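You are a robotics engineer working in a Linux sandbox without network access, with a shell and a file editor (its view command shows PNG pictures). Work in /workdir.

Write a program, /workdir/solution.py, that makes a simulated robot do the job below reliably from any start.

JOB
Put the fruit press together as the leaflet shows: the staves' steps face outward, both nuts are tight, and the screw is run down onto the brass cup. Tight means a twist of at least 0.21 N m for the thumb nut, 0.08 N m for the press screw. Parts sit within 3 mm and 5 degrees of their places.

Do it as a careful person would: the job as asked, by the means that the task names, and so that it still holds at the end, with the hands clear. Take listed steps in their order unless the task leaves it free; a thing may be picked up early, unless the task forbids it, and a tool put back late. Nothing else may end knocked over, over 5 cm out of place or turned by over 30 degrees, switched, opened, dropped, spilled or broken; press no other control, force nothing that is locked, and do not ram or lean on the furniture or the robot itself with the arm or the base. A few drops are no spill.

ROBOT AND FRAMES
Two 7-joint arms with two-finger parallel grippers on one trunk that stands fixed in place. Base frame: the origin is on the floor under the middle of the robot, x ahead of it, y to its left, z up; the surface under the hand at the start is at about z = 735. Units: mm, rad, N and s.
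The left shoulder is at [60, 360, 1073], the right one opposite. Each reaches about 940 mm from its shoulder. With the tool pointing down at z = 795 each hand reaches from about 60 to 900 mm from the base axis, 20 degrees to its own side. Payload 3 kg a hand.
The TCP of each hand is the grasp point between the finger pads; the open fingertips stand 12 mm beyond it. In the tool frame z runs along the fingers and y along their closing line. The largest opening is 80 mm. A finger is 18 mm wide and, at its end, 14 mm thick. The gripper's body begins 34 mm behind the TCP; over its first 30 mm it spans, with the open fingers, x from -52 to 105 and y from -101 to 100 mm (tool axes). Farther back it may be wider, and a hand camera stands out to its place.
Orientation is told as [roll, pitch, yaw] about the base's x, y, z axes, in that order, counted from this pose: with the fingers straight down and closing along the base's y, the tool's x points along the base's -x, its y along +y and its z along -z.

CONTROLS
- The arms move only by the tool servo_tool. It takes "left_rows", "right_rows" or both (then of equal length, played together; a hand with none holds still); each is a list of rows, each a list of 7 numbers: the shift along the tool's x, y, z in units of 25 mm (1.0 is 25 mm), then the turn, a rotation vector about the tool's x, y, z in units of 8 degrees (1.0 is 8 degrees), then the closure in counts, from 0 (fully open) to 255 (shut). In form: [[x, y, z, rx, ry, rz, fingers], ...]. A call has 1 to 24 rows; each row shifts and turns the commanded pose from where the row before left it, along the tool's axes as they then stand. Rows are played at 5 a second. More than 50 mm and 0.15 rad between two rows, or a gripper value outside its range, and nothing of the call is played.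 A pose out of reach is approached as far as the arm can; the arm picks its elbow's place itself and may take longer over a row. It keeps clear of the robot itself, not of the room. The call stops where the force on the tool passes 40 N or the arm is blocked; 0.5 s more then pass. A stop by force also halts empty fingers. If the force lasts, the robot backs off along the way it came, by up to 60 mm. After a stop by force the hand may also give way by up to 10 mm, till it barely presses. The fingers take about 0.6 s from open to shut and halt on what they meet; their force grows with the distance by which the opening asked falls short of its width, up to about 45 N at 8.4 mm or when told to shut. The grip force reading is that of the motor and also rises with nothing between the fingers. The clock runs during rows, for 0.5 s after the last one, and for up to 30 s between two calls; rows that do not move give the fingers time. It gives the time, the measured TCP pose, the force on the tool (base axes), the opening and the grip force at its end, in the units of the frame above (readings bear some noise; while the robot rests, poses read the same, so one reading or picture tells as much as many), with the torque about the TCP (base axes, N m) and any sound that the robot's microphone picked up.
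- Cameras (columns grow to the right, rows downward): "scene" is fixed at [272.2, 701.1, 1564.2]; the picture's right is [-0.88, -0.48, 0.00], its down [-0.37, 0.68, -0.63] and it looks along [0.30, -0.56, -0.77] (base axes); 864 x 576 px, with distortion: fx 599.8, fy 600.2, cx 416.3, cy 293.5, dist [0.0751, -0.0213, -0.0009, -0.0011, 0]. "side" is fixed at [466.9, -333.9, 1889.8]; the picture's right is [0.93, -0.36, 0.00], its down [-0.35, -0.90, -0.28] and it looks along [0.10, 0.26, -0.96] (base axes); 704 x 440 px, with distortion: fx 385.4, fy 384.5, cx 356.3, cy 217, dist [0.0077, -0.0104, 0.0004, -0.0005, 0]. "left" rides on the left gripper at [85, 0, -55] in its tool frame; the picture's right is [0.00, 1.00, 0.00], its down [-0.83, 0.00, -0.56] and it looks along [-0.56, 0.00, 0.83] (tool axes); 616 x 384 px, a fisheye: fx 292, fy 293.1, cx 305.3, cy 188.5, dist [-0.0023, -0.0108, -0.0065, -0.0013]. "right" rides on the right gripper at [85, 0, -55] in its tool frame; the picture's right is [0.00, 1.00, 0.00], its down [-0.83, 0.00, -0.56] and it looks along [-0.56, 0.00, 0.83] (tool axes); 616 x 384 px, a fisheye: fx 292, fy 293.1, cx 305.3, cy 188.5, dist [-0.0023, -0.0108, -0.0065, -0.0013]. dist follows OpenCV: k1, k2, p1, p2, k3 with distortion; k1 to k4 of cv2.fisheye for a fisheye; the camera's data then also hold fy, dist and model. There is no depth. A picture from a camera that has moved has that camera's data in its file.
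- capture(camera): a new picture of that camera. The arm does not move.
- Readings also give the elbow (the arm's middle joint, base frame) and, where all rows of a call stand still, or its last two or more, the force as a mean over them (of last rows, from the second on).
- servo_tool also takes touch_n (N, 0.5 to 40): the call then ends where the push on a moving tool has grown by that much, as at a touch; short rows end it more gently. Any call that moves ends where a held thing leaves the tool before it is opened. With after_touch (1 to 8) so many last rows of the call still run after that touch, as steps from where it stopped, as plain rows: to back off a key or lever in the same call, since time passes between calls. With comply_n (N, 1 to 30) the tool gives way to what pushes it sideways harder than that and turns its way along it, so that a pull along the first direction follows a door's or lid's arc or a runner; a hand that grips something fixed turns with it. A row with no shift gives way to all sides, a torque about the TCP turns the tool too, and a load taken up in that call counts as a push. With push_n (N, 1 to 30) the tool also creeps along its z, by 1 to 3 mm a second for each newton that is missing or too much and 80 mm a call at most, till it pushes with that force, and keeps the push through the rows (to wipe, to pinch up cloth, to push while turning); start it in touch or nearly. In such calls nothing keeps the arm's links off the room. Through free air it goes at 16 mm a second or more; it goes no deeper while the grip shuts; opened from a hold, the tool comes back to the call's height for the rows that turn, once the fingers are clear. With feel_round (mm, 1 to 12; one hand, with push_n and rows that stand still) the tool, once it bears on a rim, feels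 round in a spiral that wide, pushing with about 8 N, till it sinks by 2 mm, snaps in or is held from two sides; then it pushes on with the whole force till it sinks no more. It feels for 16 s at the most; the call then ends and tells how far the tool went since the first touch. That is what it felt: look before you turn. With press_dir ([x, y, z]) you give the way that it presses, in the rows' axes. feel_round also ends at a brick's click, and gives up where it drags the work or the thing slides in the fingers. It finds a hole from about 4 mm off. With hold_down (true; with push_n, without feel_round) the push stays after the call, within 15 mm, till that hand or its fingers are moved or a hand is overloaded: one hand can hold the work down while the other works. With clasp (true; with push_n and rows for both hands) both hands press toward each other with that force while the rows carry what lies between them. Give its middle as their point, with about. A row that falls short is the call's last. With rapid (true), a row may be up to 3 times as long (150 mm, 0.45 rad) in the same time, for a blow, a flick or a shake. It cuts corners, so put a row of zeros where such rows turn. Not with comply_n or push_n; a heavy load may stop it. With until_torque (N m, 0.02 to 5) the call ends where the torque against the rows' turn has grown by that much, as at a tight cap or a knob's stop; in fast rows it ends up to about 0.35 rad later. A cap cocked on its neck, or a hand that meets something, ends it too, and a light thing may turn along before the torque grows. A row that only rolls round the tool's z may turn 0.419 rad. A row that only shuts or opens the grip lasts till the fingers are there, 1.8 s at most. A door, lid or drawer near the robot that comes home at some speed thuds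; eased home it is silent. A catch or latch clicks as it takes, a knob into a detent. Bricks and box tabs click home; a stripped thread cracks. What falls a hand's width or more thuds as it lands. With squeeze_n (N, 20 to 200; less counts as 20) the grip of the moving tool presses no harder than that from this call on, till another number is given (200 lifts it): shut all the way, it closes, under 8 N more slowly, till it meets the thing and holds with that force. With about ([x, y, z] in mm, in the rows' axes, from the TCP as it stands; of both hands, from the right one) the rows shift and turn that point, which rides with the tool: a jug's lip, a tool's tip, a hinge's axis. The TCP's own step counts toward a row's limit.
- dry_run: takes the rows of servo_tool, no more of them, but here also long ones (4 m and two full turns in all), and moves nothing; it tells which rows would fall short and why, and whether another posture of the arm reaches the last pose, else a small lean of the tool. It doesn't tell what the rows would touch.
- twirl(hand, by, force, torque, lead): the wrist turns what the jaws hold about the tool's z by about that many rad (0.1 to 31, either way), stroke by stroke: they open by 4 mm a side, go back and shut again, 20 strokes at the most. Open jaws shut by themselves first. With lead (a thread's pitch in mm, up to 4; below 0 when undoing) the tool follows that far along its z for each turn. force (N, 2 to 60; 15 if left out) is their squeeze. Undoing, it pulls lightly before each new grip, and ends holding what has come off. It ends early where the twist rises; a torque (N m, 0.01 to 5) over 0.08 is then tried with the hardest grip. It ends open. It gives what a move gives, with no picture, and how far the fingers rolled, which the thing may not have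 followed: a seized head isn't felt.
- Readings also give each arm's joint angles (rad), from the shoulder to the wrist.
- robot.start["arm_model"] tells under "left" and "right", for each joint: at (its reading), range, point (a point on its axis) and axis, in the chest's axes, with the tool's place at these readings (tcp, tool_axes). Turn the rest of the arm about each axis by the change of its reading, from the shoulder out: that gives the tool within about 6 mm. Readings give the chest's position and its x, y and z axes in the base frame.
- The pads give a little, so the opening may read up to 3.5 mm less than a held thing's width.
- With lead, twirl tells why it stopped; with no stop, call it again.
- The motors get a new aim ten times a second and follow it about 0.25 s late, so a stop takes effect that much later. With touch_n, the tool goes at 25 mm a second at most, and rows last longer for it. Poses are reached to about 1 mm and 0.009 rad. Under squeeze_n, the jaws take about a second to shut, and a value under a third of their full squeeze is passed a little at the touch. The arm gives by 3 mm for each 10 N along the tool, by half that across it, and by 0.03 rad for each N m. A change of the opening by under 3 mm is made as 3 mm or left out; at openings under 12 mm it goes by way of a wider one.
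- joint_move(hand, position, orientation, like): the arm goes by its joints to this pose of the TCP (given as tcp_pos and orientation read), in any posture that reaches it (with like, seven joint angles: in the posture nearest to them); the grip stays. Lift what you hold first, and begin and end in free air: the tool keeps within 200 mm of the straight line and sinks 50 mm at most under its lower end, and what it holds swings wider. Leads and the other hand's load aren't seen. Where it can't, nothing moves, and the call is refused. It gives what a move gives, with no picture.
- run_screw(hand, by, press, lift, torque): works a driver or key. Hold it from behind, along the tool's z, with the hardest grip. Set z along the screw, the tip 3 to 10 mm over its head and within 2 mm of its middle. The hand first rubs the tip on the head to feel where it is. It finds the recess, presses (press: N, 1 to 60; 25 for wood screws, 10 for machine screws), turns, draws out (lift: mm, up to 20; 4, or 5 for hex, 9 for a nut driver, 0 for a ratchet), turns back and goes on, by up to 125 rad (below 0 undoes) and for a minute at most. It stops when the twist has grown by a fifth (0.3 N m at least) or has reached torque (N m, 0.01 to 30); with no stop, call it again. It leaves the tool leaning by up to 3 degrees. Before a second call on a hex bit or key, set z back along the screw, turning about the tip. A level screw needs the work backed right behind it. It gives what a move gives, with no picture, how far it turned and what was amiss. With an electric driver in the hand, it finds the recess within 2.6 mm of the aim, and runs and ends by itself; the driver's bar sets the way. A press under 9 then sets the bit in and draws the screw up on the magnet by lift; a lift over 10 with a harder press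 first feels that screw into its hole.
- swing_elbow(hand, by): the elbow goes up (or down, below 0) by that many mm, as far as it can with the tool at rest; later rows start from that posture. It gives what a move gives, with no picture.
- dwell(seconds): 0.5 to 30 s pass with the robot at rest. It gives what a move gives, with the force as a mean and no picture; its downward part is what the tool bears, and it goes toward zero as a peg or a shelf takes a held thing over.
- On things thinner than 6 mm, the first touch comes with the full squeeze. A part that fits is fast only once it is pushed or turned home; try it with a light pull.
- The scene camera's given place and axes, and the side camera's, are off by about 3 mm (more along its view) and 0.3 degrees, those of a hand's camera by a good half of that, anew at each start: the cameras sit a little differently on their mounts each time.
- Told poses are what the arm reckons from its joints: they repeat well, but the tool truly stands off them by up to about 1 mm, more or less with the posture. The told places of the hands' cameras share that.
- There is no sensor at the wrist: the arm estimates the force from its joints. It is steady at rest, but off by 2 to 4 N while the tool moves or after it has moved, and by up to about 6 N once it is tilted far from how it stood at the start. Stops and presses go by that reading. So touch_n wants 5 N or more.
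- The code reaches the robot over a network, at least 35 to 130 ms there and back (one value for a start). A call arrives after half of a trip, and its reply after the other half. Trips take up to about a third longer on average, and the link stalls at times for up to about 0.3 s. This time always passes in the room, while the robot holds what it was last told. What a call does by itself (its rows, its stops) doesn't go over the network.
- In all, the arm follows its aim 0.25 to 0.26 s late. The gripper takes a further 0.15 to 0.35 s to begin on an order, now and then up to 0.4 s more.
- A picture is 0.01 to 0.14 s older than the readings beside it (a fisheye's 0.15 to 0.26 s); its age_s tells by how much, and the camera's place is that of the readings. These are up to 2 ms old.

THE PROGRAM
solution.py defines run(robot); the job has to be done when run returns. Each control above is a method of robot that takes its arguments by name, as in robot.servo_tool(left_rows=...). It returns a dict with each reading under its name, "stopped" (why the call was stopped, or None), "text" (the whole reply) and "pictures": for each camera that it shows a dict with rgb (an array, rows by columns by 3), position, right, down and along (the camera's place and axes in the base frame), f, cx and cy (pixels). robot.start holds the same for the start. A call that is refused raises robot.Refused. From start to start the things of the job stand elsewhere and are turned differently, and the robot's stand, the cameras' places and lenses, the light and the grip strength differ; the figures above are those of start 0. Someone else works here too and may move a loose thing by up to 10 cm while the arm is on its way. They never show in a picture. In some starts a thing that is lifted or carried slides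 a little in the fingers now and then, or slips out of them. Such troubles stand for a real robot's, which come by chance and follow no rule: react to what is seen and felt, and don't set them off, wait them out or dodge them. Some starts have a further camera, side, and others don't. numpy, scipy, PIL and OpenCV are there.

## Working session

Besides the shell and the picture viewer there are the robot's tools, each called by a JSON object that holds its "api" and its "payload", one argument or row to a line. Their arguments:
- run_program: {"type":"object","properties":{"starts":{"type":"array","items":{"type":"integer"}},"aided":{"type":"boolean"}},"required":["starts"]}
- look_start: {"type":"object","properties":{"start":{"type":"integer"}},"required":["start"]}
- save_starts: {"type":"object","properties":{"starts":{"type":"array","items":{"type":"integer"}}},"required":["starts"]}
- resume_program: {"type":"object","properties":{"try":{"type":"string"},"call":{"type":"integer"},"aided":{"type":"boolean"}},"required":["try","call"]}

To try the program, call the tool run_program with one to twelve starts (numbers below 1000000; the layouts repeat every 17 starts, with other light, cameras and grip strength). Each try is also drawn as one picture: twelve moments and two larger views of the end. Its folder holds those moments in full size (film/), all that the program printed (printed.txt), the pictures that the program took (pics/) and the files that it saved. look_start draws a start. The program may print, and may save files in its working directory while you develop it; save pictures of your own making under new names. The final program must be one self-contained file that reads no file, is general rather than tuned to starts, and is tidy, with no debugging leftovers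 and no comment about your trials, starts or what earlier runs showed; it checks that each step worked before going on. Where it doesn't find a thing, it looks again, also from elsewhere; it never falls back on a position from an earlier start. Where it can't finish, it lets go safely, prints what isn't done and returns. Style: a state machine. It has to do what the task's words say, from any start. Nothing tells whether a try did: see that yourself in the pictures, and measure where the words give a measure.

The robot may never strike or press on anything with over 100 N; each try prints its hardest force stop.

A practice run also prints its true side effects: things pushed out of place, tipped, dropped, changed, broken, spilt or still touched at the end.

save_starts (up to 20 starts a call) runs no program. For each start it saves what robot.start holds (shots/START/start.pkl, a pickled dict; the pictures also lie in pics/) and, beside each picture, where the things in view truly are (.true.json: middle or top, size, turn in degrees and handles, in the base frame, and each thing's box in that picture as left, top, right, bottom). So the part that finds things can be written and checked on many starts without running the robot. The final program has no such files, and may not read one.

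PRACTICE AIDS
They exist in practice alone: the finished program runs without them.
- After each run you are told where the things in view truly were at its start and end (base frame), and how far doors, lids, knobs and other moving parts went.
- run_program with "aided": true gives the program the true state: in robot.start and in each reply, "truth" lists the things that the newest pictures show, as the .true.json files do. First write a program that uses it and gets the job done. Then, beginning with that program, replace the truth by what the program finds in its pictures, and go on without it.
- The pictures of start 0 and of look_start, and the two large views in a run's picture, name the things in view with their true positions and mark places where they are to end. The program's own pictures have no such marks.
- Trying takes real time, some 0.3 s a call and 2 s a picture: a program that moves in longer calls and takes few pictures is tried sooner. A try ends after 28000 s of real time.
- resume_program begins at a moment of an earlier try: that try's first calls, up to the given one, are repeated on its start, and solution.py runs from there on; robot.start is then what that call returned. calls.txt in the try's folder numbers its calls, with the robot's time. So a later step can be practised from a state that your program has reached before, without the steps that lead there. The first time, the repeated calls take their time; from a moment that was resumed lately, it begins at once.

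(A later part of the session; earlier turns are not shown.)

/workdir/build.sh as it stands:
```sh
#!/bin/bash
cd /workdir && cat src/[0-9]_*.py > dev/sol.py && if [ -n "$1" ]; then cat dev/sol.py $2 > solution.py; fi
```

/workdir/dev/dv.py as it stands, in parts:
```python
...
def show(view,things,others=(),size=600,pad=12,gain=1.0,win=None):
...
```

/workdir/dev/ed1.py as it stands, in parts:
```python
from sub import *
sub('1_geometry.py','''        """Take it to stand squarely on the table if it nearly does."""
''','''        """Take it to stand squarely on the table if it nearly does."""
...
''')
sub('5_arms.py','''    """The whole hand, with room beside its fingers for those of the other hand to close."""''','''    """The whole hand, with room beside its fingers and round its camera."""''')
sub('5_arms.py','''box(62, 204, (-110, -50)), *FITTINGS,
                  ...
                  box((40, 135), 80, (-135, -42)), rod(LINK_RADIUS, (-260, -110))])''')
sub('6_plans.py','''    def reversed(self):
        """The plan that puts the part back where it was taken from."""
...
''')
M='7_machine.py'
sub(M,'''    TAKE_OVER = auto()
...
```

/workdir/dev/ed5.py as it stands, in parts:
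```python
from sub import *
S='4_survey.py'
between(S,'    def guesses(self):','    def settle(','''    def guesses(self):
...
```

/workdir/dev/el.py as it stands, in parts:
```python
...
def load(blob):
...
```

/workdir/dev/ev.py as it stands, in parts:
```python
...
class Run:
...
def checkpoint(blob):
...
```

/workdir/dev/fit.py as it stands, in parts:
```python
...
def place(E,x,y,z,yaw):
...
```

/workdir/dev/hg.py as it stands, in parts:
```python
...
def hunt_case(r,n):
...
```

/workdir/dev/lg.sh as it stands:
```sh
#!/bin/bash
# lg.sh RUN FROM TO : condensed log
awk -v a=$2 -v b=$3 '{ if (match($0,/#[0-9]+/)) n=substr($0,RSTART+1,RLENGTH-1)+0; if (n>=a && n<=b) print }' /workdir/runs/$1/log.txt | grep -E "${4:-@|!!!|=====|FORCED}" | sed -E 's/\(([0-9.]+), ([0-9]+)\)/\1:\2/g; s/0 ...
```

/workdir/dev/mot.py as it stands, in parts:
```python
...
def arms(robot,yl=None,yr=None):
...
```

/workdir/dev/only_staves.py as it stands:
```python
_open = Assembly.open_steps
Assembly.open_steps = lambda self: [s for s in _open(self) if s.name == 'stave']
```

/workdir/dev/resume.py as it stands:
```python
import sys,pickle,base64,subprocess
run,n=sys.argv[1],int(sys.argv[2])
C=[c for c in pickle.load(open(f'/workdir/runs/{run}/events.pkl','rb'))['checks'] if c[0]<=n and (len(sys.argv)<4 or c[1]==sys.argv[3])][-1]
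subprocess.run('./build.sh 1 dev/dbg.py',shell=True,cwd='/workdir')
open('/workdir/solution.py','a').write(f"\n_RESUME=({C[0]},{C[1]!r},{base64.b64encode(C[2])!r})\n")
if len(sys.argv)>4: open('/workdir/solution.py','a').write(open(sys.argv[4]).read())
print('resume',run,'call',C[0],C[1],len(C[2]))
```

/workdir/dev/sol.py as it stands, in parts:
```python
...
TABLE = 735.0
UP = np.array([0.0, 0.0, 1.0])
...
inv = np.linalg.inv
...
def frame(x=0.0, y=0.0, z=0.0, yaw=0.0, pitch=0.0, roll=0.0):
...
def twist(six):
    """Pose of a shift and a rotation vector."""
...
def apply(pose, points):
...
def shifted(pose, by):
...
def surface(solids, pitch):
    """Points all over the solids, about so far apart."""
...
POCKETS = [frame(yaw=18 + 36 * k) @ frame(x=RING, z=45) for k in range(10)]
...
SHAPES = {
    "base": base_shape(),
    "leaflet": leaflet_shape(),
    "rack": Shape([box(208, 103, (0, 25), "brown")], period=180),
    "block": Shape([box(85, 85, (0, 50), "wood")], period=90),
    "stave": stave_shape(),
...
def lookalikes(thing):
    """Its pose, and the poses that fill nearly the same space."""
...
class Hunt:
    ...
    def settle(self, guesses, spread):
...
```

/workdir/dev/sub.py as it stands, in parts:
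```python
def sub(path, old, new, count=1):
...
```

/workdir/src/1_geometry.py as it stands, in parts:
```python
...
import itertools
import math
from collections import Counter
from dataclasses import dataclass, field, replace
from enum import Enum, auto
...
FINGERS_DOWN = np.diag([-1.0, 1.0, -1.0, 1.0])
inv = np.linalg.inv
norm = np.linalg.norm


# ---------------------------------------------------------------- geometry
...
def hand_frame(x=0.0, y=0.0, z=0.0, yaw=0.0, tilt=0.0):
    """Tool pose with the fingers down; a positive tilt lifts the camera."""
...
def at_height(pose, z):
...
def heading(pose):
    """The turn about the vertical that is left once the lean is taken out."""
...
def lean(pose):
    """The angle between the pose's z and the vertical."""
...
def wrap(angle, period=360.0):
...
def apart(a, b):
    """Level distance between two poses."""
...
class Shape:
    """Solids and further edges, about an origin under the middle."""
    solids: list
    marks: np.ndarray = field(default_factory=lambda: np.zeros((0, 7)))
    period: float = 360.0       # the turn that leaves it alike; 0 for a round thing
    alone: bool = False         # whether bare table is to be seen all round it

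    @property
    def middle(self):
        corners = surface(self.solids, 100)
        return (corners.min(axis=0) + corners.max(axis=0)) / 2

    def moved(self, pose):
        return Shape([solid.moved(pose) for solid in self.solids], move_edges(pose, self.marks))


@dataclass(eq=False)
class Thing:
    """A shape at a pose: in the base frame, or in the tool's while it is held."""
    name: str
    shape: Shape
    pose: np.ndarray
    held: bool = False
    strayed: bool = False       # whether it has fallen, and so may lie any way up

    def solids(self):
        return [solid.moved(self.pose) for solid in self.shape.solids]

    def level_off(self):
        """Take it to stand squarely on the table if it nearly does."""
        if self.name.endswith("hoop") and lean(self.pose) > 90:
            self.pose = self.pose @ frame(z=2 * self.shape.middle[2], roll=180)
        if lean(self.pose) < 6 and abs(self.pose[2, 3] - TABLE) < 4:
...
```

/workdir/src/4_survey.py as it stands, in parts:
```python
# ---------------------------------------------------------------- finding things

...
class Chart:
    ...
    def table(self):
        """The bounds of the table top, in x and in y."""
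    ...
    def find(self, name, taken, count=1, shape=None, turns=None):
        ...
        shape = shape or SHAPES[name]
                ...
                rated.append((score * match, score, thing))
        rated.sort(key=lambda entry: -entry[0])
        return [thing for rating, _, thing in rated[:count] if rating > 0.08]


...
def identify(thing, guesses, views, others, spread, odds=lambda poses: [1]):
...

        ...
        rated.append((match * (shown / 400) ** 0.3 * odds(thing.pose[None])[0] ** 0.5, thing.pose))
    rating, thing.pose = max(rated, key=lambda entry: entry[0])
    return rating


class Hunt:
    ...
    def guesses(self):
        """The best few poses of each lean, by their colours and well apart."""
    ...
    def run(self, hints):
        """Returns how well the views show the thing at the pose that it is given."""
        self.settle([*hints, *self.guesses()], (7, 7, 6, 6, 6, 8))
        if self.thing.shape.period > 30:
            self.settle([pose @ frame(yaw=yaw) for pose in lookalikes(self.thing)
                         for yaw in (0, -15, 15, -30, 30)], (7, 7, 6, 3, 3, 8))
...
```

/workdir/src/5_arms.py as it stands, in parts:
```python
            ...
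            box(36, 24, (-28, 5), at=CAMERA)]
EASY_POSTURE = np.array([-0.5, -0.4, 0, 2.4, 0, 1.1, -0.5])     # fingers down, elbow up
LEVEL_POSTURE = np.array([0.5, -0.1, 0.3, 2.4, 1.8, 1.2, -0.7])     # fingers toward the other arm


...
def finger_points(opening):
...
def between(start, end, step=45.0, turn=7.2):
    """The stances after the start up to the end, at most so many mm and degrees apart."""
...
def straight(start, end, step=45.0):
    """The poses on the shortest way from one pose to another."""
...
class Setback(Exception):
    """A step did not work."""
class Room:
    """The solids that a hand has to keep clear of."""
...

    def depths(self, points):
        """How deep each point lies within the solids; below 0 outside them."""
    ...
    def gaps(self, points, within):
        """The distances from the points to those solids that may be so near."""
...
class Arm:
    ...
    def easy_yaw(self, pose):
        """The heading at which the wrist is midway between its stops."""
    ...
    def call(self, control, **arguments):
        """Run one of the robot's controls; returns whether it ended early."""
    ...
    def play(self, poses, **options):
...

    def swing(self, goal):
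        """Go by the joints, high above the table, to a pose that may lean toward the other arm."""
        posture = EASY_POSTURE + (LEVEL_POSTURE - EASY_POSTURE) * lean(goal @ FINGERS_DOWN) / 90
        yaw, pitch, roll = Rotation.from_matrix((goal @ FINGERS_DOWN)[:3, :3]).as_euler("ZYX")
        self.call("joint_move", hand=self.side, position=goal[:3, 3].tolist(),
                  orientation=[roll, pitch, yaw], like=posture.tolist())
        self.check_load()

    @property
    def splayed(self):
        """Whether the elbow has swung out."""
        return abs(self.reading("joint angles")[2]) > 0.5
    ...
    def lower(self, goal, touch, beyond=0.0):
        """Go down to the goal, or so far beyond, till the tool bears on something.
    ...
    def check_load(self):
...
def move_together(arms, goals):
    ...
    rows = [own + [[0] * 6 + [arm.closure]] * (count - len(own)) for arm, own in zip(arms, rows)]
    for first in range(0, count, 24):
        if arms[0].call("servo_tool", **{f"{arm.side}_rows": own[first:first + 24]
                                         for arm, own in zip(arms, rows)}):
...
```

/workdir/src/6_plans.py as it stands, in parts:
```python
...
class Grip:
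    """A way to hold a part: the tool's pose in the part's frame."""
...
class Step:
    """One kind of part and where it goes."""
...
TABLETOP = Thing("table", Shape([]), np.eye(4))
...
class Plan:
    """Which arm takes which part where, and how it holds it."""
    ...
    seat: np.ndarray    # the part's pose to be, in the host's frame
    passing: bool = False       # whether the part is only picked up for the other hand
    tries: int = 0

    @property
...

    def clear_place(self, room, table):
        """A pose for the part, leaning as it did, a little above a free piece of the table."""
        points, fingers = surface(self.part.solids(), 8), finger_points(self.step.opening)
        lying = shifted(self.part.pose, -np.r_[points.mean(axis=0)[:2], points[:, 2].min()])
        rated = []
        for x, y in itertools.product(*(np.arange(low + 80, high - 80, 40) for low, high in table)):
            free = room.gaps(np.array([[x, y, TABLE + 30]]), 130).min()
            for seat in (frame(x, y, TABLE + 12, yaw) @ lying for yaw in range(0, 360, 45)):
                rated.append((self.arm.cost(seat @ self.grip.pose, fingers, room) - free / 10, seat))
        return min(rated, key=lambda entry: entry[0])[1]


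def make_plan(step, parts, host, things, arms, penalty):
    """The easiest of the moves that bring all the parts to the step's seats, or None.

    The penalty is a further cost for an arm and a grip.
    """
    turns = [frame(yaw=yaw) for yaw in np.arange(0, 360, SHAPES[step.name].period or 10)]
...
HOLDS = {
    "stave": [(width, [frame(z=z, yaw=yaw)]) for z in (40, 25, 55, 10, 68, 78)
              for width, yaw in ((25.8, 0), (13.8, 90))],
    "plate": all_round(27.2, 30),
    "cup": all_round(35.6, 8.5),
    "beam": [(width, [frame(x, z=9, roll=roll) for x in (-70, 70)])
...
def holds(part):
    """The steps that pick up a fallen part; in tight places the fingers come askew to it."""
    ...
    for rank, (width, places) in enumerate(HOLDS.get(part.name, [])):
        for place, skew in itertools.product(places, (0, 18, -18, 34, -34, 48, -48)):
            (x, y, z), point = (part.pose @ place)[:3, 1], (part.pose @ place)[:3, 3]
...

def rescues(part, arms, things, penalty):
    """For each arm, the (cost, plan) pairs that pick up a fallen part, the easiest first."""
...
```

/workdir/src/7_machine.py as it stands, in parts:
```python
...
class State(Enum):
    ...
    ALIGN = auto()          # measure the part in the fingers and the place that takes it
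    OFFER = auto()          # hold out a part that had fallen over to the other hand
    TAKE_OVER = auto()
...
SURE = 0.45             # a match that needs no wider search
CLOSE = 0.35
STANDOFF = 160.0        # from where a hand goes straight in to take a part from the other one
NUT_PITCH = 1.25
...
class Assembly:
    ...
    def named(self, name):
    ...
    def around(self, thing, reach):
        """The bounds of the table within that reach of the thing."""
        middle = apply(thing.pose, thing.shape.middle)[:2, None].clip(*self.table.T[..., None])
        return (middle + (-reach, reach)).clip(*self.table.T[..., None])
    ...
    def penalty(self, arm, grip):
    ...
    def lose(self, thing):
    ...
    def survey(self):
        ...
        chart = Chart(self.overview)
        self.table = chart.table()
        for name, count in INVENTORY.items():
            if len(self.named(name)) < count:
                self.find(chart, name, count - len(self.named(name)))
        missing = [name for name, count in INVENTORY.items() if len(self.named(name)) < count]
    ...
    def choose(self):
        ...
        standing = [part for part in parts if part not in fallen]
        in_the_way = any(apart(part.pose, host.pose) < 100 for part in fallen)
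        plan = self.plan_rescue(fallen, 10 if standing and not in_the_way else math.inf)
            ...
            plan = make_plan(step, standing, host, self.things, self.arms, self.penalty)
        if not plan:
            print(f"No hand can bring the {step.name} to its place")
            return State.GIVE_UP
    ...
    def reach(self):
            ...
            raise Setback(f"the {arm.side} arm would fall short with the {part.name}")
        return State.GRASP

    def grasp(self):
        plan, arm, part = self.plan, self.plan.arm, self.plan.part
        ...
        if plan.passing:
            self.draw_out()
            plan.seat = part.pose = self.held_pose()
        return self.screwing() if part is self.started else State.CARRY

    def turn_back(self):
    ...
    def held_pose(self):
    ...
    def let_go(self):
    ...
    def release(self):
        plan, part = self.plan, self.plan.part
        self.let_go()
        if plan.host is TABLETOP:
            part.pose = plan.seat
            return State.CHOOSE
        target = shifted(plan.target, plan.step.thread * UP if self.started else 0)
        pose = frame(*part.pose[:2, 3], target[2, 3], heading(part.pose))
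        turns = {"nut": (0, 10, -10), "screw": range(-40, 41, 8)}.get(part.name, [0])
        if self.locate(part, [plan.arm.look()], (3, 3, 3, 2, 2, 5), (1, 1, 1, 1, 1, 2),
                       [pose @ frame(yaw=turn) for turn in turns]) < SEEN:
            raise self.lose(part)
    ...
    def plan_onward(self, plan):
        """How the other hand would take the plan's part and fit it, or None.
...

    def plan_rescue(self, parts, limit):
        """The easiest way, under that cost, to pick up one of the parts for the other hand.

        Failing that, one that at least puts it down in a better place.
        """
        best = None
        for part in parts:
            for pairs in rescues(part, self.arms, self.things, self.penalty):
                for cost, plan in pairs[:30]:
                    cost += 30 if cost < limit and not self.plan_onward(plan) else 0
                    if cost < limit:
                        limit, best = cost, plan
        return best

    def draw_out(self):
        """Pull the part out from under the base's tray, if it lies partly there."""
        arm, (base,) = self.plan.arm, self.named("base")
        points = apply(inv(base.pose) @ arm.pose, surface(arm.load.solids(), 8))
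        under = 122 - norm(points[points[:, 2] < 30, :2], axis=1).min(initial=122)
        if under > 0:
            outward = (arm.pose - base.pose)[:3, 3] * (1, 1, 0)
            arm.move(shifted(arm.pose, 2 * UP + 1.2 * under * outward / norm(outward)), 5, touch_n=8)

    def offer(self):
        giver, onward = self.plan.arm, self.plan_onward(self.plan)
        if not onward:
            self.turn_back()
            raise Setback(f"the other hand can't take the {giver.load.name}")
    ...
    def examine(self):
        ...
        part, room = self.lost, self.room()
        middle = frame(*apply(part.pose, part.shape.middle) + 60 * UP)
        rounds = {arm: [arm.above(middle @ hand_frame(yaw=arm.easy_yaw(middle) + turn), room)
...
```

```bash
cd /workdir/dev; cat sub.py; cat > t5.py <<'E'
from hg import *
R,e,V,known,t,H=hunt_case('027_start0',58)
def rested(self):
    turn = self.pose[:3, :3]
    axis = turn[:, np.argmax(np.abs(turn[2]))]
    tip, _ = Rotation.align_vectors([UP], [axis * np.sign(axis[2])])
    middle = frame(*apply(self.pose, self.shape.middle))
    pose = middle @ twist([0,0,0,*tip.as_rotvec(True)]) @ inv(middle) @ self.pose
    return shifted(pose, (TABLE - apply(pose, surface(self.shape.solids, 8))[:, 2].min()) * UP)
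t.pose=rested(t); print(apply(t.pose,t.shape.middle))
r=H.settle([p@frame(yaw=y) for p in lookalikes(t) for y in (0,)],(7,7,6,3,3,8)); print(r,apply(t.pose,t.shape.middle),t.pose[2,:3])
print([x['centre'] for x in R.looks[58]['truth'] if 'stave' in x['name']])
ims=[show(v,[t],known,size=500,gain=1.3) for v in V]; cv2.imwrite('/workdir/out/a.png',np.hstack(ims))
E
python3 t5.py
```

```text
def sub(path, old, new, count=1):
    path='/workdir/src/'+path; s=open(path).read(); assert old in s, (path, old); open(path,'w').write(s.replace(old,new,count))
def between(path, a, b, new):
    path='/workdir/src/'+path; s=open(path).read(); i=s.index(a); j=s.index(b,i) if b else len(s); open(path,'w').write(s[:i]+new+s[j:])
[550.77 291.68 741.95]
0.6515644995166757 [549.43 289.   742.15] [ 1.   -0.01 -0.  ]
[[487.0, 129.0, 793.0], [485.0, 78.0, 793.0], [550.0, -75.0, 830.0], [527.0, 76.0, 793.0], [549.0, 289.0, 742.0], [568.0, 74.0, 793.0], [613.0, 123.0, 793.0], [610.0, 72.0, 793.0], [655.0, 121.0, 793.0], [652.0, 69.0, 793.0]]
```

View /workdir/out/a.png

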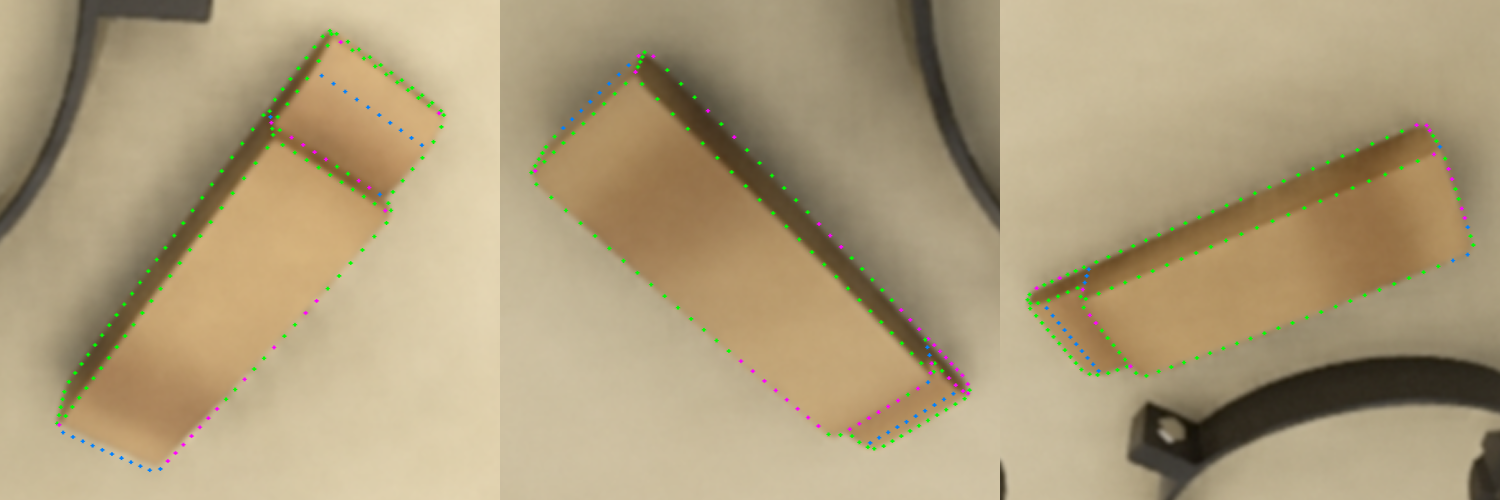

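```bash
cd /workdir/dev; cp -r ../src src_027; cat > ed6.py <<'E'
from sub import *
# geometry
between('1_geometry.py','    def level_off(self):','# ------' if False else None,'''    @property
    def middle(self):
        return frame(*apply(self.pose, self.shape.middle))

    def rested(self):
        """Its pose if it were tipped to lie flat on the table."""
        axis = self.pose[:3, np.argmax(np.abs(self.pose[2, :3]))]
        tip, _ = Rotation.align_vectors([UP], [axis * np.sign(axis[2])])
        pose = self.middle @ twist([0, 0, 0, *tip.as_rotvec(True)]) @ inv(self.middle) @ self.pose
        return shifted(pose, (TABLE - apply(pose, surface(self.shape.solids, 8))[:, 2].min()) * UP)

    def level_off(self):
        """Take it to stand squarely on the table if it nearly does."""
        if self.name.endswith("hoop") and lean(self.pose) > 90:
            self.pose = self.pose @ frame(z=2 * self.shape.middle[2], roll=180)
        if lean(self.pose) < 6 and abs(self.pose[2, 3] - TABLE) < 4:
            self.pose, self.strayed = self.rested(), False


''')
sub('4_survey.py','''        self.settle([*hints, *self.guesses()], (7, 7, 6, 6, 6, 8))
''','''        self.settle([*hints, *self.guesses()], (7, 7, 6, 6, 6, 8))
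        self.settle([self.thing.pose, self.thing.rested()], (7, 7, 3, 2, 2, 8))
''')
# arms
sub('5_arms.py','''EASY_POSTURE = np.array([-0.5, -0.4, 0, 2.4, 0, 1.1, -0.5])     # fingers down, elbow up
LEVEL_POSTURE = np.array([0.5, -0.1, 0.3, 2.4, 1.8, 1.2, -0.7])     # fingers toward the other arm
''','''EASY_POSTURE = np.array([-0.5, -0.4, 0, 2.4, 0, 1.1])       # fingers down, elbow up
LEVEL_POSTURE = np.array([0.5, -0.1, 0.3, 2.4, 1.8, 1.2])   # fingers toward the other arm
''')
between('5_arms.py','    def swing(self, goal):','    @property\n    def splayed','''    def swing(self, goal):
        """Go by the joints, high above the table, to a pose that may lean toward the other arm."""
        turn = goal @ FINGERS_DOWN
        posture = EASY_POSTURE + (LEVEL_POSTURE - EASY_POSTURE) * lean(turn) / 90
        wrist = wrap(self.sign * (heading(turn) - self.easy_yaw(goal)) - 0.85 * lean(turn)) - 45
        yaw, pitch, roll = Rotation.from_matrix(turn[:3, :3]).as_euler("ZYX").tolist()
        self.call("joint_move", hand=self.side, position=goal[:3, 3].tolist(),
                  orientation=[roll, pitch, yaw], like=[*posture.tolist(), math.radians(wrist)])
        self.check_load()

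''')
sub('5_arms.py','''    def depths(self, points):''','''    def free(self, pose):
        """How much room a hand would have at a part whose middle is there."""
        return self.gaps(pose[None, :3, 3] + 45 * UP, 130).min()

    def depths(self, points):''')
# plans
sub('6_plans.py','''    passing: bool = False       # whether the part is only picked up for the other hand
''','''    passing: bool = False       # whether the part is only picked up for the other hand
    dragging: bool = False      # whether it is only slid along, under the shut fingers
''')
between('6_plans.py','    def clear_place(self','def make_plan','''    def clear_place(self, room, table):
        """A pose for the part, leaning as it did, just above a free spot that both hands reach."""
        points, fingers = surface(self.part.shape.solids, 8), finger_points(self.step.opening)
        bottom = at_height(self.part.middle, apply(self.part.pose, points)[:, 2].min())
        rated = []
        for x, y in itertools.product(*(np.arange(low + 75, high - 75, 30) for low, high in table)):
            far = math.hypot(x - self.arm.shoulder[0], abs(y) + abs(self.arm.shoulder[1]))
            effort = (max(0, far - 680) / 30) ** 2 - room.free(frame(x, y, TABLE + 10)) / 8
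            for yaw in range(0, 360, 45) if far < 900 else []:
                seat = frame(x, y, TABLE + 12, yaw) @ inv(bottom) @ self.part.pose
                crowded = 25 - room.gaps(apply(seat, points) - 10 * UP, 25).min()
                rated.append((effort + crowded + self.arm.cost(seat @ self.grip.pose, fingers, room),
                              seat))
        return min(rated, key=first)[1]


''')
sub('6_plans.py','(0, 18, -18, 34, -34, 48, -48)','(0, 16, -16, 32, -32)')
between('6_plans.py','def rescues(',None,'''def pickups(part, arm, room, penalty):
    """The (cost, plan) pairs by which the arm picks up a fallen part for the other one."""
    for step in holds(part):
        fingers = finger_points(step.opening)
        for grip in step.grips:
            cost = arm.cost(part.pose @ grip.approach, fingers, room) + grip.cost
            yield cost + penalty(arm, grip), Plan(step, arm, part, grip, TABLETOP, part.pose, True)


def ways_out(part, room, table):
    """The (cost, shift) pairs that bring a part along the table to a freer place."""
    points = surface(part.solids(), 8) + UP
    for yaw, length in itertools.product(range(0, 360, 15), (70, 120)):
        way = length * frame(yaw=yaw)[:3, 0]
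        end = shifted(part.middle, way)
        rubs = room.depths(points + np.linspace(way / 5, way, 5)[:, None]).max()
        edge = ((end[:2, 3, None] - table) * (1, -1)).min()
        if rubs < 8 and edge > 70 and room.free(end) > room.free(part.middle) + 20:
            yield max(rubs, 0) + (130 - room.free(end)) / 10, way


def drags(part, arm, room, table, penalty):
    """The (cost, plan) pairs by which the tips of the shut fingers slide a part out of a corner."""
    points, fingers, grips = surface(part.solids(), 4), finger_points(0), []
    for spot in {tuple((part.pose @ places[0])[:2, 3].round()) for _, places in HOLDS[part.name]}:
        top = points[norm(points[:, :2] - spot, axis=1) < 8, 2].max(initial=TABLE)
        for yaw, tilt in itertools.product(range(0, 360, 15), (0, 12, -12, 25, -25)):
            pose = inv(part.pose) @ hand_frame(*spot, top, yaw, tilt) @ frame(8 * np.sign(tilt), 0, -12)
            grips.append(Grip(pose, pose, 10 + (tilt / 20) ** 2, (part.name, "drag", yaw // 45)))
    step = Step(part.name, TABLETOP.name, [], 0, 0, grips, play=0)
    ways = list(ways_out(part, room, table))
    rated = [(arm.cost(part.pose @ grip.pose, fingers, room) + grip.cost + penalty(arm, grip), grip)
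             for grip in step.grips if ways]
    for (cost, grip), (effort, way) in itertools.product(sorted(rated, key=first)[:10], ways):
        worst = max(arm.cost(shifted(part.pose @ grip.pose, way * share), fingers, room)
                    for share in (0.2, 0.4, 0.7, 1))
        plan = Plan(step, arm, part, grip, TABLETOP, shifted(part.pose, way), dragging=True)
        yield (cost + worst) / 2 + 5 + effort, plan


''')
sub('1_geometry.py','norm = np.linalg.norm\n','norm = np.linalg.norm\nfirst = operator.itemgetter(0)\n')
sub('1_geometry.py','import math\n','import math\nimport operator\n')
sub('5_arms.py','''    for first in range(0, count, 24):
        if arms[0].call("servo_tool", **{f"{arm.side}_rows": own[first:first + 24]''','''    for i in range(0, count, 24):
        if arms[0].call("servo_tool", **{f"{arm.side}_rows": own[i:i + 24]''')
sub('4_survey.py','max(rated, key=lambda entry: entry[0])','max(rated, key=first)')
sub('4_survey.py','rated.sort(key=lambda entry: -entry[0])','rated.sort(key=first, reverse=True)')
sub('7_machine.py','max(rated, key=lambda entry: entry[0])','max(rated, key=first)')
# machine
M='7_machine.py'
sub(M,'''    OFFER = auto() ''','''    DRAG = auto()           # out of a corner, a fallen part that the fingers can't get round
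    OFFER = auto() ''')
sub(M,'CLOSE = 0.35\n','CLOSE = 0.35            # the least rating that bears a fallen part out from close by\n')
sub(M,'middle = apply(thing.pose, thing.shape.middle)[:2, None].clip(*self.table.T[..., None])','middle = thing.middle[:2, 3, None].clip(*self.table.T[..., None])')
sub(M,'''        self.table = chart.table()
''','''        self.table = chart.table()
        for arm, edge in zip(self.arms, self.table[1, ::-1]):
            arm.rest[1, 3] = arm.sign * np.clip(arm.sign * edge, 440, 560)
''')
between(M,'        in_the_way = any(','        if not plan:\n            print','''        in_the_way = any(apart(part.middle, host.pose) < 115 for part in fallen)
        plan = None
        if standing:
            plan = (self.plan_rescue(fallen, HARD if in_the_way else EASY)
                    or make_plan(step, standing, host, self.things, self.arms, self.penalty))
        if not plan and not self.started:
            plan = self.plan_rescue(parts, HARD)
''')
sub(M,'STANDOFF = 160.0 ','EASY, HARD = 10, 70     # the most that a rescue may cost while it can wait, and once it can\'t\nSTANDOFF = 160.0 ')
sub(M,'''        return State.GRASP

    def grasp''','''        return State.DRAG if plan.dragging else State.GRASP

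    def grasp''')
sub(M,'''            self.draw_out()
            plan.seat = part.pose = self.held_pose()
''','''            self.draw_out()
            plan.seat = part.pose = self.held_pose()
            part.strayed = True
''')
between(M,'    def plan_rescue(','    def draw_out','''    def plan_rescue(self, parts, limit):
        """The easiest way, under that cost, to pick up one of the parts for the other hand.

        Failing that, one that at least brings it to a better place.
        """
        best = None
        for part, arm in itertools.product((p for p in parts if p.name in HOLDS), self.arms):
            room = Room([thing for thing in self.things if thing is not part])
            rated = sorted(pickups(part, arm, room, self.penalty), key=first)[:30]
            for cost, plan in [*rated, *drags(part, arm, room, self.table, self.penalty)]:
                if cost < limit and plan.passing and not self.plan_onward(plan):
                    cost += 25
                if cost < limit:
                    limit, best = cost, plan
        return best

    def drag(self):
        plan, arm, part = self.plan, self.plan.arm, self.plan.part
        if abs(arm.lower(part.pose @ plan.grip.pose, touch=6, beyond=6)) > 5:
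            raise Setback(f"the fingertips did not come down on the {part.name}")
        start = shifted(arm.pose, -2.5 * UP)
        end = shifted(start, (plan.seat - part.pose)[:3, 3] * (1, 1, 0))
        arm.play([start] * 2 + straight(start, end, 6) + [end], touch_n=20)
        part.pose, part.strayed = shifted(part.pose, (arm.pose - start)[:3, 3] * (1, 1, 0)), True
        raise Setback(f"the {part.name} had to be dragged out of a corner")

''')
sub(M,'''        self.let_go()
        self.lose(self.plan.part)
        return State.EXAMINE
''','''        self.let_go()
        return self.look_again()
''')
sub(M,'''        self.let_go()
        return State.SEARCH if self.lost else State.CHOOSE
''','''        self.let_go()
        if self.lost:
            return State.SEARCH
        return self.look_again() if plan.part.strayed and not self.started else State.CHOOSE

    def look_again(self):
        self.lost, self.searches = self.plan.part, 0
        return State.EXAMINE
''')
sub(M,'middle = frame(*apply(part.pose, part.shape.middle) + 60 * UP)','middle = shifted(part.middle, 60 * UP)')
E
python3 ed6.py && cd .. && ./build.sh && cd dev && cat > rs.py <<'E'
from ev import *
import re
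for run in sorted(glob.glob('/workdir/runs/%s*'%sys.argv[1])):
    R=pickle.load(open(run+'/events.pkl','rb')); seen=[]
    for n,name,blob in R['checks']:
        if name!='CHOOSE': continue
        A=checkpoint(blob); F=[t for t in A.things if lean(t.pose)>25 and t not in A.fitted]
        for t in F:
            key=(t.middle[:3,3],len(A.fitted))
            if any(norm(k[0]-key[0])<15 for k in seen): continue
            seen.append(key); A.failures=Counter(); out=[]
            for mode in (0,1):
                if mode:
                    if apart(t.middle,A.named('base')[0].pose)<115: break
                    A.things=[o for o in A.things if o.name!='stave' or o is t]+[Thing('stave',SHAPES['stave'],A.named('base')[0].pose@p) for p in POCKETS]
                t0=time.time(); room=Room([o for o in A.things if o is not t])
                P=min([min(pickups(t,a,room,A.penalty),key=first,default=(99,None)) for a in A.arms],key=first)
                D=min([min(drags(t,a,room,A.table,A.penalty),key=first,default=(99,None)) for a in A.arms],key=first)
                out.append('pick %.0f %s drag %.0f t%.0f'%(min(P[0],99),P[1] and P[1].grip.kind[1:],min(D[0],99),time.time()-t0))
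            print(run[-6:],n,t.middle[:3,3].round(),'r%.0f'%apart(t.middle,A.named('base')[0].pose),'lean %.0f'%lean(t.pose),'in',len(A.fitted),' | '.join(out),flush=True)
E
python3 rs.py '027_start[0-3]' > r0.txt & python3 rs.py '027_start[4-7]' > r1.txt; wait; cat r0.txt r1.txt
```

```text
start0 62 [551. 292. 748.] r415 lean 94 in 1 pick 11 (2, 0) drag 13 t3 | pick 11 (2, 0) drag 13 t3
start0 121 [572.  26. 741.] r148 lean 90 in 3 pick 99 (0, 0) drag 99 t5 | pick 99 (0, 0) drag 20 t4
start1 63 [ 596. -101.  803.] r96 lean 88 in 1 pick 21 (4, -16) drag 23 t6
start1 126 [ 539. -179.  793.] r95 lean 91 in 3 pick 99 None drag 20 t4
start1 184 [ 641. -143.  811.] r47 lean 90 in 5 pick 99 (1, 0) drag 28 t7
start1 234 [514. -95. 742.] r153 lean 90 in 5 pick 19 (10, -32) drag 17 t6 | pick 19 (10, -32) drag 17 t5
start1 290 [ 529. -103.  742.] r136 lean 90 in 5 pick 12 (8, -32) drag 18 t5 | pick 12 (10, -32) drag 17 t5
start1 320 [532. 358. 742.] r557 lean 90 in 5 pick 2 (0, 0) drag 99 t2 | pick 2 (0, 0) drag 99 t2
start2 165 [673.  -9. 805.] r56 lean 90 in 3 pick 7 (2, 0) drag 17 t7
start2 258 [494. -70. 748.] r172 lean 90 in 6 pick 6 (1, -32) drag 13 t6 | pick 6 (1, -32) drag 13 t5
start2 282 [ 457. -104.  748.] r213 lean 90 in 6 pick 1 (1, 0) drag 14 t4 | pick 1 (1, 0) drag 14 t4
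start2 372 [585.  82. 761.] r167 lean 66 in 9 pick 3 (0, 0) drag 15 t5 | pick 3 (0, 0) drag 15 t5
start2 393 [655. 507. 742.] r571 lean 90 in 9 pick 2 (0, 0) drag 99 t2 | pick 2 (0, 0) drag 99 t2
start3 64 [687. 146. 759.] r157 lean 68 in 1 pick 99 (0, 0) drag 57 t4 | pick 4 (4, 0) drag 16 t4
start3 300 [503.  72. 742.] r238 lean 90 in 9 pick 2 (0, 0) drag 99 t2 | pick 2 (0, 0) drag 99 t2
start4 64 [651. 140. 761.] r137 lean 64 in 1 pick 99 (0, 0) drag 99 t5 | pick 5 (10, 0) drag 18 t5
start4 123 [534. 132. 742.] r160 lean 90 in 3 pick 8 (10, 16) drag 99 t3 | pick 8 (10, 16) drag 99 t2
start4 144 [500. 551. 742.] r562 lean 90 in 3 pick 2 (0, 0) drag 99 t2 | pick 2 (0, 0) drag 99 t2
start4 221 [606. 127. 746.] r124 lean 90 in 5 pick 99 (1, 0) drag 69 t4 | pick 99 (1, 0) drag 69 t4
start4 274 [667. 150. 792.] r149 lean 61 in 6 pick 8 (5, 0) drag 23 t5 | pick 2 (1, 0) drag 18 t6
start5 65 [ 531. -114.  787.] r84 lean 90 in 1 pick 99 (0, 0) drag 21 t5
start5 125 [511. -57. 747.] r138 lean 90 in 3 pick 99 (1, 0) drag 25 t5 | pick 47 (7, 32) drag 14 t5
start6 63 [727.  43. 742.] r165 lean 90 in 1 pick 99 (0, 0) drag 99 t5 | pick 99 (0, 0) drag 99 t4
start7 63 [554.  33. 811.] r37 lean 90 in 1 pick 19 (5, 32) drag 22 t6
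start7 185 [438. 126. 742.] r156 lean 90 in 4 pick 10 (10, -32) drag 99 t2 | pick 10 (10, -32) drag 99 t3
```

```bash
cd /workdir/dev; cat > mm.py <<'E'
from ev import *
ims=[]
for a in sys.argv[1:]:
    r,n=a.split('@'); R=Run(r); im=cv2.imread(R.pic[int(n)])[:,58:558]; im=(255*(im/255.)**.75).astype(np.uint8); cv2.putText(im,a,(5,18),0,.6,(255,255,255),2); ims.append(im)
c=min(3,len(ims)); ims+=[ims[0]*0]*(-len(ims)%c)
cv2.imwrite('/workdir/out/a.png',np.vstack([np.hstack(ims[i:i+c]) for i in range(0,len(ims),c)]))
E
cd ..; for s in "1 121" "1 179" "5 60" "4 216" "6 58" "0 116"; do set -- $s; dev/lg.sh 027_start$1 $(($2-4)) $(($2+4)) HUNT3 60; done; cd dev; python3 mm.py 027_start1@121 027_start1@179 027_start5@61 027_start4@217 027_start6@59 027_start0@117
```

```text
    @121 HUNT3 stave r0.45 [539 -179 793] true[-0 0 1] lean 
    @179 HUNT3 stave r0.50 [641 -143 811] true[0 -0 0] lean 
    @59 HUNT3 stave r0.59 [531 -114 787] true[-0 -0 0] lean 
    @216 HUNT3 stave r0.51 [606 127 746] true[1 0 2] lean 90
    @59 HUNT3 stave r0.78 [727 43 742] true[-0 0 -0] lean 90
    @116 HUNT3 stave r0.59 [572 26 741] true[-0 -0 1] lean 9Traceback (most recent call last):
  File "/workdir/dev/mm.py", line 4, in <module>
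    r,n=a.split('@'); R=Run(r); im=cv2.imread(R.pic[int(n)])[:,58:558]; im=(255*(im/255.)**.75).astype(np.uint8); cv2.putText(im,a,(5,18),0,.6,(255,255,255),2); ims.append(im)
                                              ~~~~~^^^^^^^^
KeyError: 61
```

View /workdir/out/a.png

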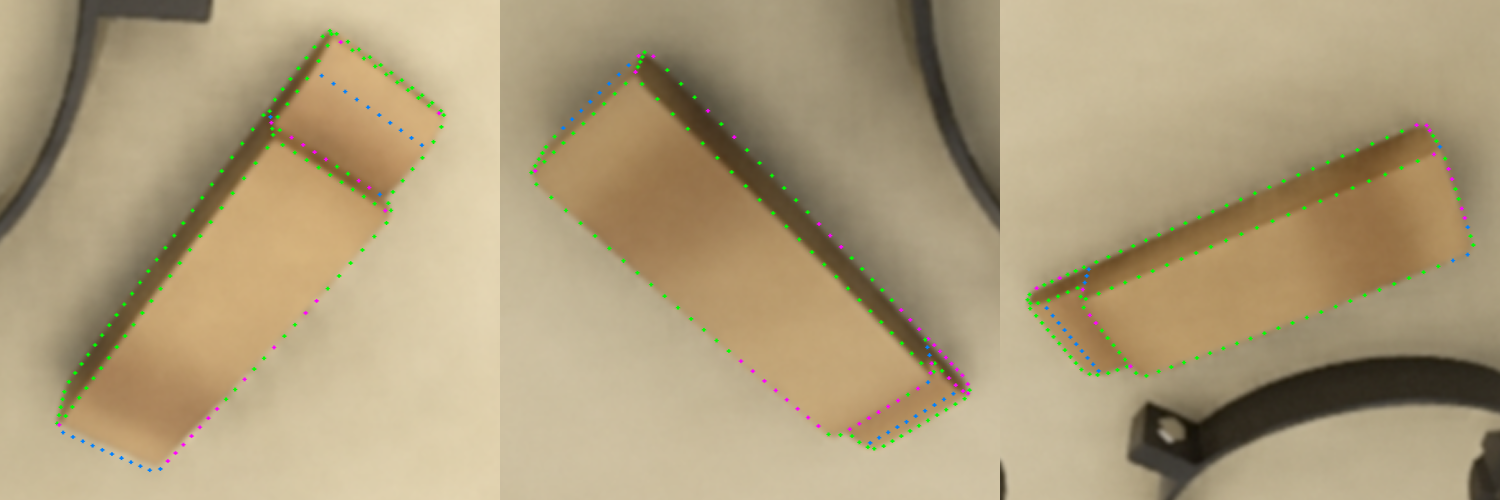

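```bash
cd /workdir/dev; python3 mm.py 027_start1@121 027_start1@179 027_start5@59 027_start4@216 027_start6@59 027_start0@116
```

```text
(no output)
```

View /workdir/out/a.png

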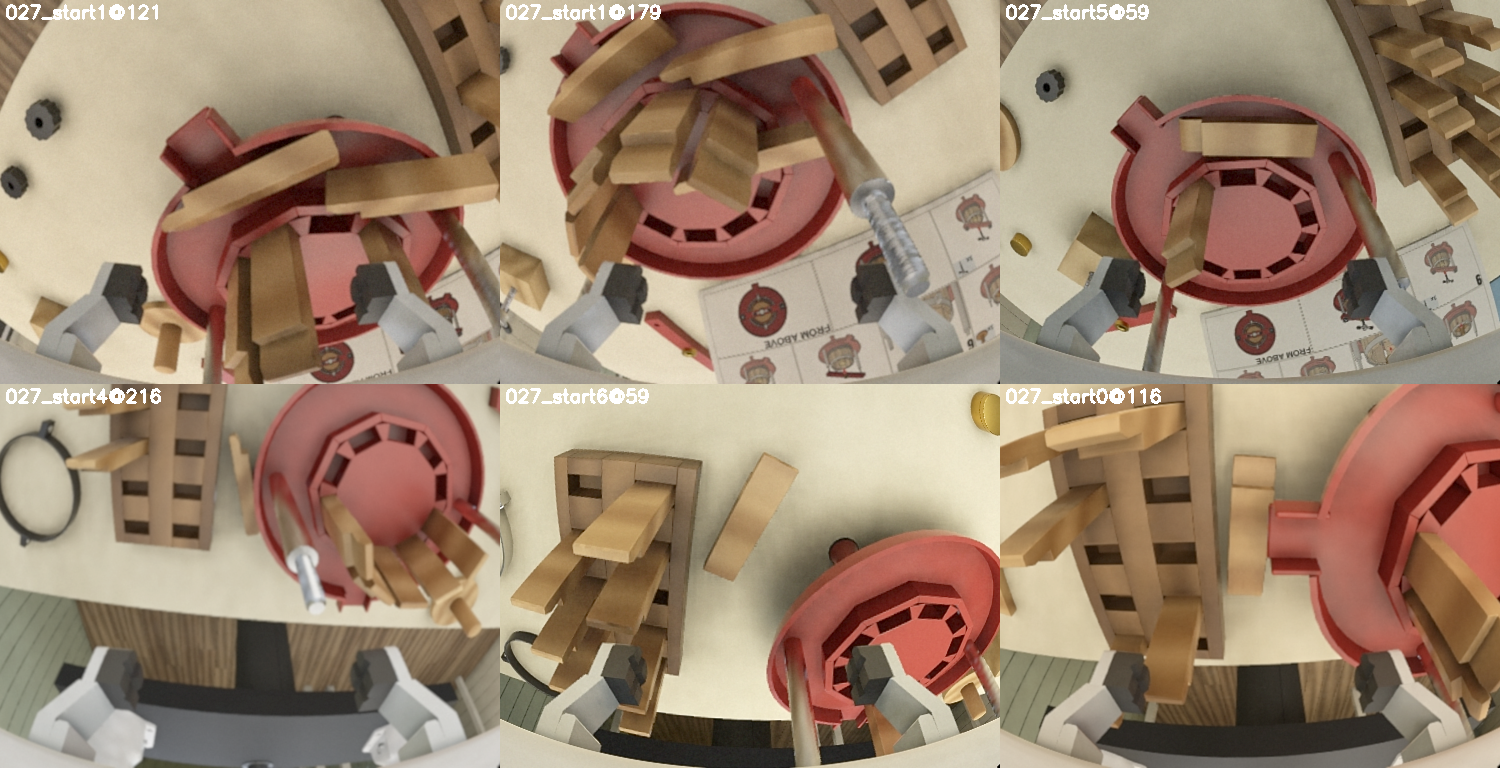

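```bash
cd /workdir/dev; cat > ed7.py <<'E'
from sub import *
between('6_plans.py','def ways_out(','def drags(','''def ways_out(part, room, table):
    """The (cost, shift) pairs that bring a part along the table to a freer place."""
    points = surface(part.solids(), 10) + 2 * UP
    for yaw, length in itertools.product(range(0, 360, 10), (70, 130, 190, 250)):
        way = length * frame(yaw=yaw)[:3, 0]
        end = shifted(part.middle, way)
        edge = ((end[:2, 3, None] - table) * (1, -1)).min()
        if edge > 70 and room.free(end) > room.free(part.middle) + 20:
            swept = points + np.linspace(0, way, length // 4)[:, None]
            rubbing = (room.depths(swept) > 0).any(axis=0).mean()
            if rubbing < 0.4:
                yield 20 * rubbing + (130 - room.free(end)) / 10 + length / 100, way


''')
sub('6_plans.py','''    ways = list(ways_out(part, room, table))
''','''    ways = sorted(ways_out(part, room, table), key=first)[:15]
''')
sub('6_plans.py','''        worst = max(arm.cost(shifted(part.pose @ grip.pose, way * share), fingers, room)
                    for share in (0.2, 0.4, 0.7, 1))
''','''        worst = max(arm.cost(shifted(part.pose @ grip.pose, shift), fingers, room)
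                    for shift in np.linspace(0, way, int(norm(way) / 12)))
''')
E
python3 ed7.py && cd .. && ./build.sh && cd dev;  python3 rs.py '027_start[0-3]' > r0.txt & python3 rs.py '027_start[4-7]' > r1.txt; wait; cat r0.txt r1.txt | grep -v "pick [0-9] "
```

```text
start0 62 [551. 292. 748.] r415 lean 94 in 1 pick 11 (2, 0) drag 14 t4 | pick 11 (2, 0) drag 14 t4
start0 121 [572.  26. 741.] r148 lean 90 in 3 pick 99 (0, 0) drag 99 t9 | pick 99 (0, 0) drag 21 t7
start1 63 [ 596. -101.  803.] r96 lean 88 in 1 pick 21 (4, -16) drag 24 t11
start1 126 [ 539. -179.  793.] r95 lean 91 in 3 pick 99 None drag 99 t2
start1 184 [ 641. -143.  811.] r47 lean 90 in 5 pick 99 (1, 0) drag 93 t10
start1 234 [514. -95. 742.] r153 lean 90 in 5 pick 19 (10, -32) drag 17 t7 | pick 19 (10, -32) drag 17 t6
start1 290 [ 529. -103.  742.] r136 lean 90 in 5 pick 12 (8, -32) drag 19 t9 | pick 12 (10, -32) drag 18 t8
start4 221 [606. 127. 746.] r124 lean 90 in 5 pick 99 (1, 0) drag 99 t8 | pick 99 (1, 0) drag 99 t7
start5 65 [ 531. -114.  787.] r84 lean 90 in 1 pick 99 (0, 0) drag 99 t3
start5 125 [511. -57. 747.] r138 lean 90 in 3 pick 99 (1, 0) drag 31 t9 | pick 47 (7, 32) drag 18 t8
start6 63 [727.  43. 742.] r165 lean 90 in 1 pick 99 (0, 0) drag 99 t6 | pick 99 (0, 0) drag 19 t5
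start7 63 [554.  33. 811.] r37 lean 90 in 1 pick 19 (5, 32) drag 32 t10
start7 185 [438. 126. 742.] r156 lean 90 in 4 pick 10 (10, -32) drag 20 t5 | pick 10 (10, -32) drag 18 t5
```

```bash
cd /workdir; for s in 0 6 5 4; do echo s$s; grep -E "^CHOOSE|^GIVE|^INSPECT|^SET" runs/027_start$s/log.txt | tail -3 | tr '\n' ' '; tail -3 runs/027_start$s/printed.txt; done; python3 dev/resume.py 027_start0 9999 CHOOSE dev/only_staves.py
```

```text
s0
CHOOSE after #230 cpu 262 CHOOSE after #240 cpu 266 GIVE_UP after #240 cpu 270 No hand can bring the stave to its place
Not done: stave, wide hoop, narrow hoop, plate, cup, beam, nut, screw
time 639.7 cpu 270
s6
CHOOSE after #221 cpu 250 CHOOSE after #239 cpu 253 GIVE_UP after #239 cpu 255 No hand can bring the stave to its place
Not done: stave, wide hoop, narrow hoop, plate, cup, beam, nut, screw
time 659.5 cpu 255
s5
CHOOSE after #353 cpu 467 CHOOSE after #371 cpu 471 GIVE_UP after #371 cpu 473 No hand can bring the stave to its place
Not done: stave, wide hoop, narrow hoop, plate, cup, beam, nut, screw
time 1109.9 cpu 473
s4
CHOOSE after #324 cpu 361 CHOOSE after #343 cpu 364 GIVE_UP after #343 cpu 367 No hand can bring the stave to its place
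Not done: stave, wide hoop, narrow hoop, plate, cup, beam, nut, screw
time 932.5 cpu 367
resume 027_start0 call 240 CHOOSE 6463
```

{"api": "resume_program", "payload": {
  "try": "027_start0",
  "call": 240,
  "aided": true
}}

```text
start 0: the program ran to its end; ended at 874 s after 71 calls; force stops 0; side effects: none; picture: runs/028_start0/film.png
truly, at the start (base frame, mm): press base middle [581.0, -112.0, 837.0], turned 177.0 degrees; stave middle [487.0, 129.0, 793.0], turned -93.0 degrees; stave middle [485.0, 78.0, 793.0], turned -93.0 degrees; stave middle [529.0, 127.0, 793.0], turned -93.0 degrees; stave middle [527.0, 76.0, 793.0], turned -93.0 degrees; stave middle [571.0, 125.0, 793.0], turned -93.0 degrees; stave middle [568.0, 74.0, 793.0], turned -93.0 degrees; stave middle [613.0, 123.0, 793.0], turned -93.0 degrees; stave middle [610.0, 72.0, 793.0], turned -93.0 degrees; stave middle [655.0, 121.0, 793.0], turned -93.0 degrees; stave middle [652.0, 69.0, 793.0], turned -93.0 degrees; wide hoop middle [578.0, 395.0, 743.0], turned 106.0 degrees; narrow hoop middle [853.0, 285.0, 743.0], turned 122.0 degrees; pressing plate middle [505.0, -325.0, 771.0], turned -95.0 degrees; thrust cup middle [610.0, -289.0, 743.0], turned -116.0 degrees; press beam middle [754.0, -402.0, 748.0], turned -72.0 degrees
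truly, at the end (base frame, mm): press base middle [581.0, -112.0, 837.0], turned 177.0 degrees; stave middle [615.0, -79.0, 830.0], turned 141.0 degrees; stave middle [577.0, -178.0, 830.0], turned -4.0 degrees; stave middle [550.0, -75.0, 830.0], turned -148.0 degrees; stave middle [529.0, -101.0, 830.0], turned -111.0 degrees; stave middle [611.0, -169.0, 830.0], turned 32.0 degrees; stave middle [503.0, 13.0, 742.0], turned -97.0 degrees; stave middle [526.0, -136.0, 830.0], turned -76.0 degrees; stave middle [584.0, -67.0, 830.0], turned 176.0 degrees; stave middle [634.0, -108.0, 830.0], turned 104.0 degrees; stave middle [545.0, -165.0, 830.0], turned -39.0 degrees; wide hoop middle [578.0, 395.0, 743.0], turned 106.0 degrees; narrow hoop middle [853.0, 285.0, 743.0], turned 122.0 degrees; pressing plate middle [505.0, -325.0, 771.0], turned -95.0 degrees; thrust cup middle [610.0, -289.0, 743.0], turned -116.0 degrees; press beam middle [754.0, -402.0, 748.0], turned -72.0 degrees
REACH: the stave is not where it was
Found the stave again
DRAG: the stave had to be dragged out of a corner
Found the stave again
No hand can bring the stave to its place
Not done: stave, wide hoop, narrow hoop, plate, cup, beam, nut, screw
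time 873.5 cpu 112
```

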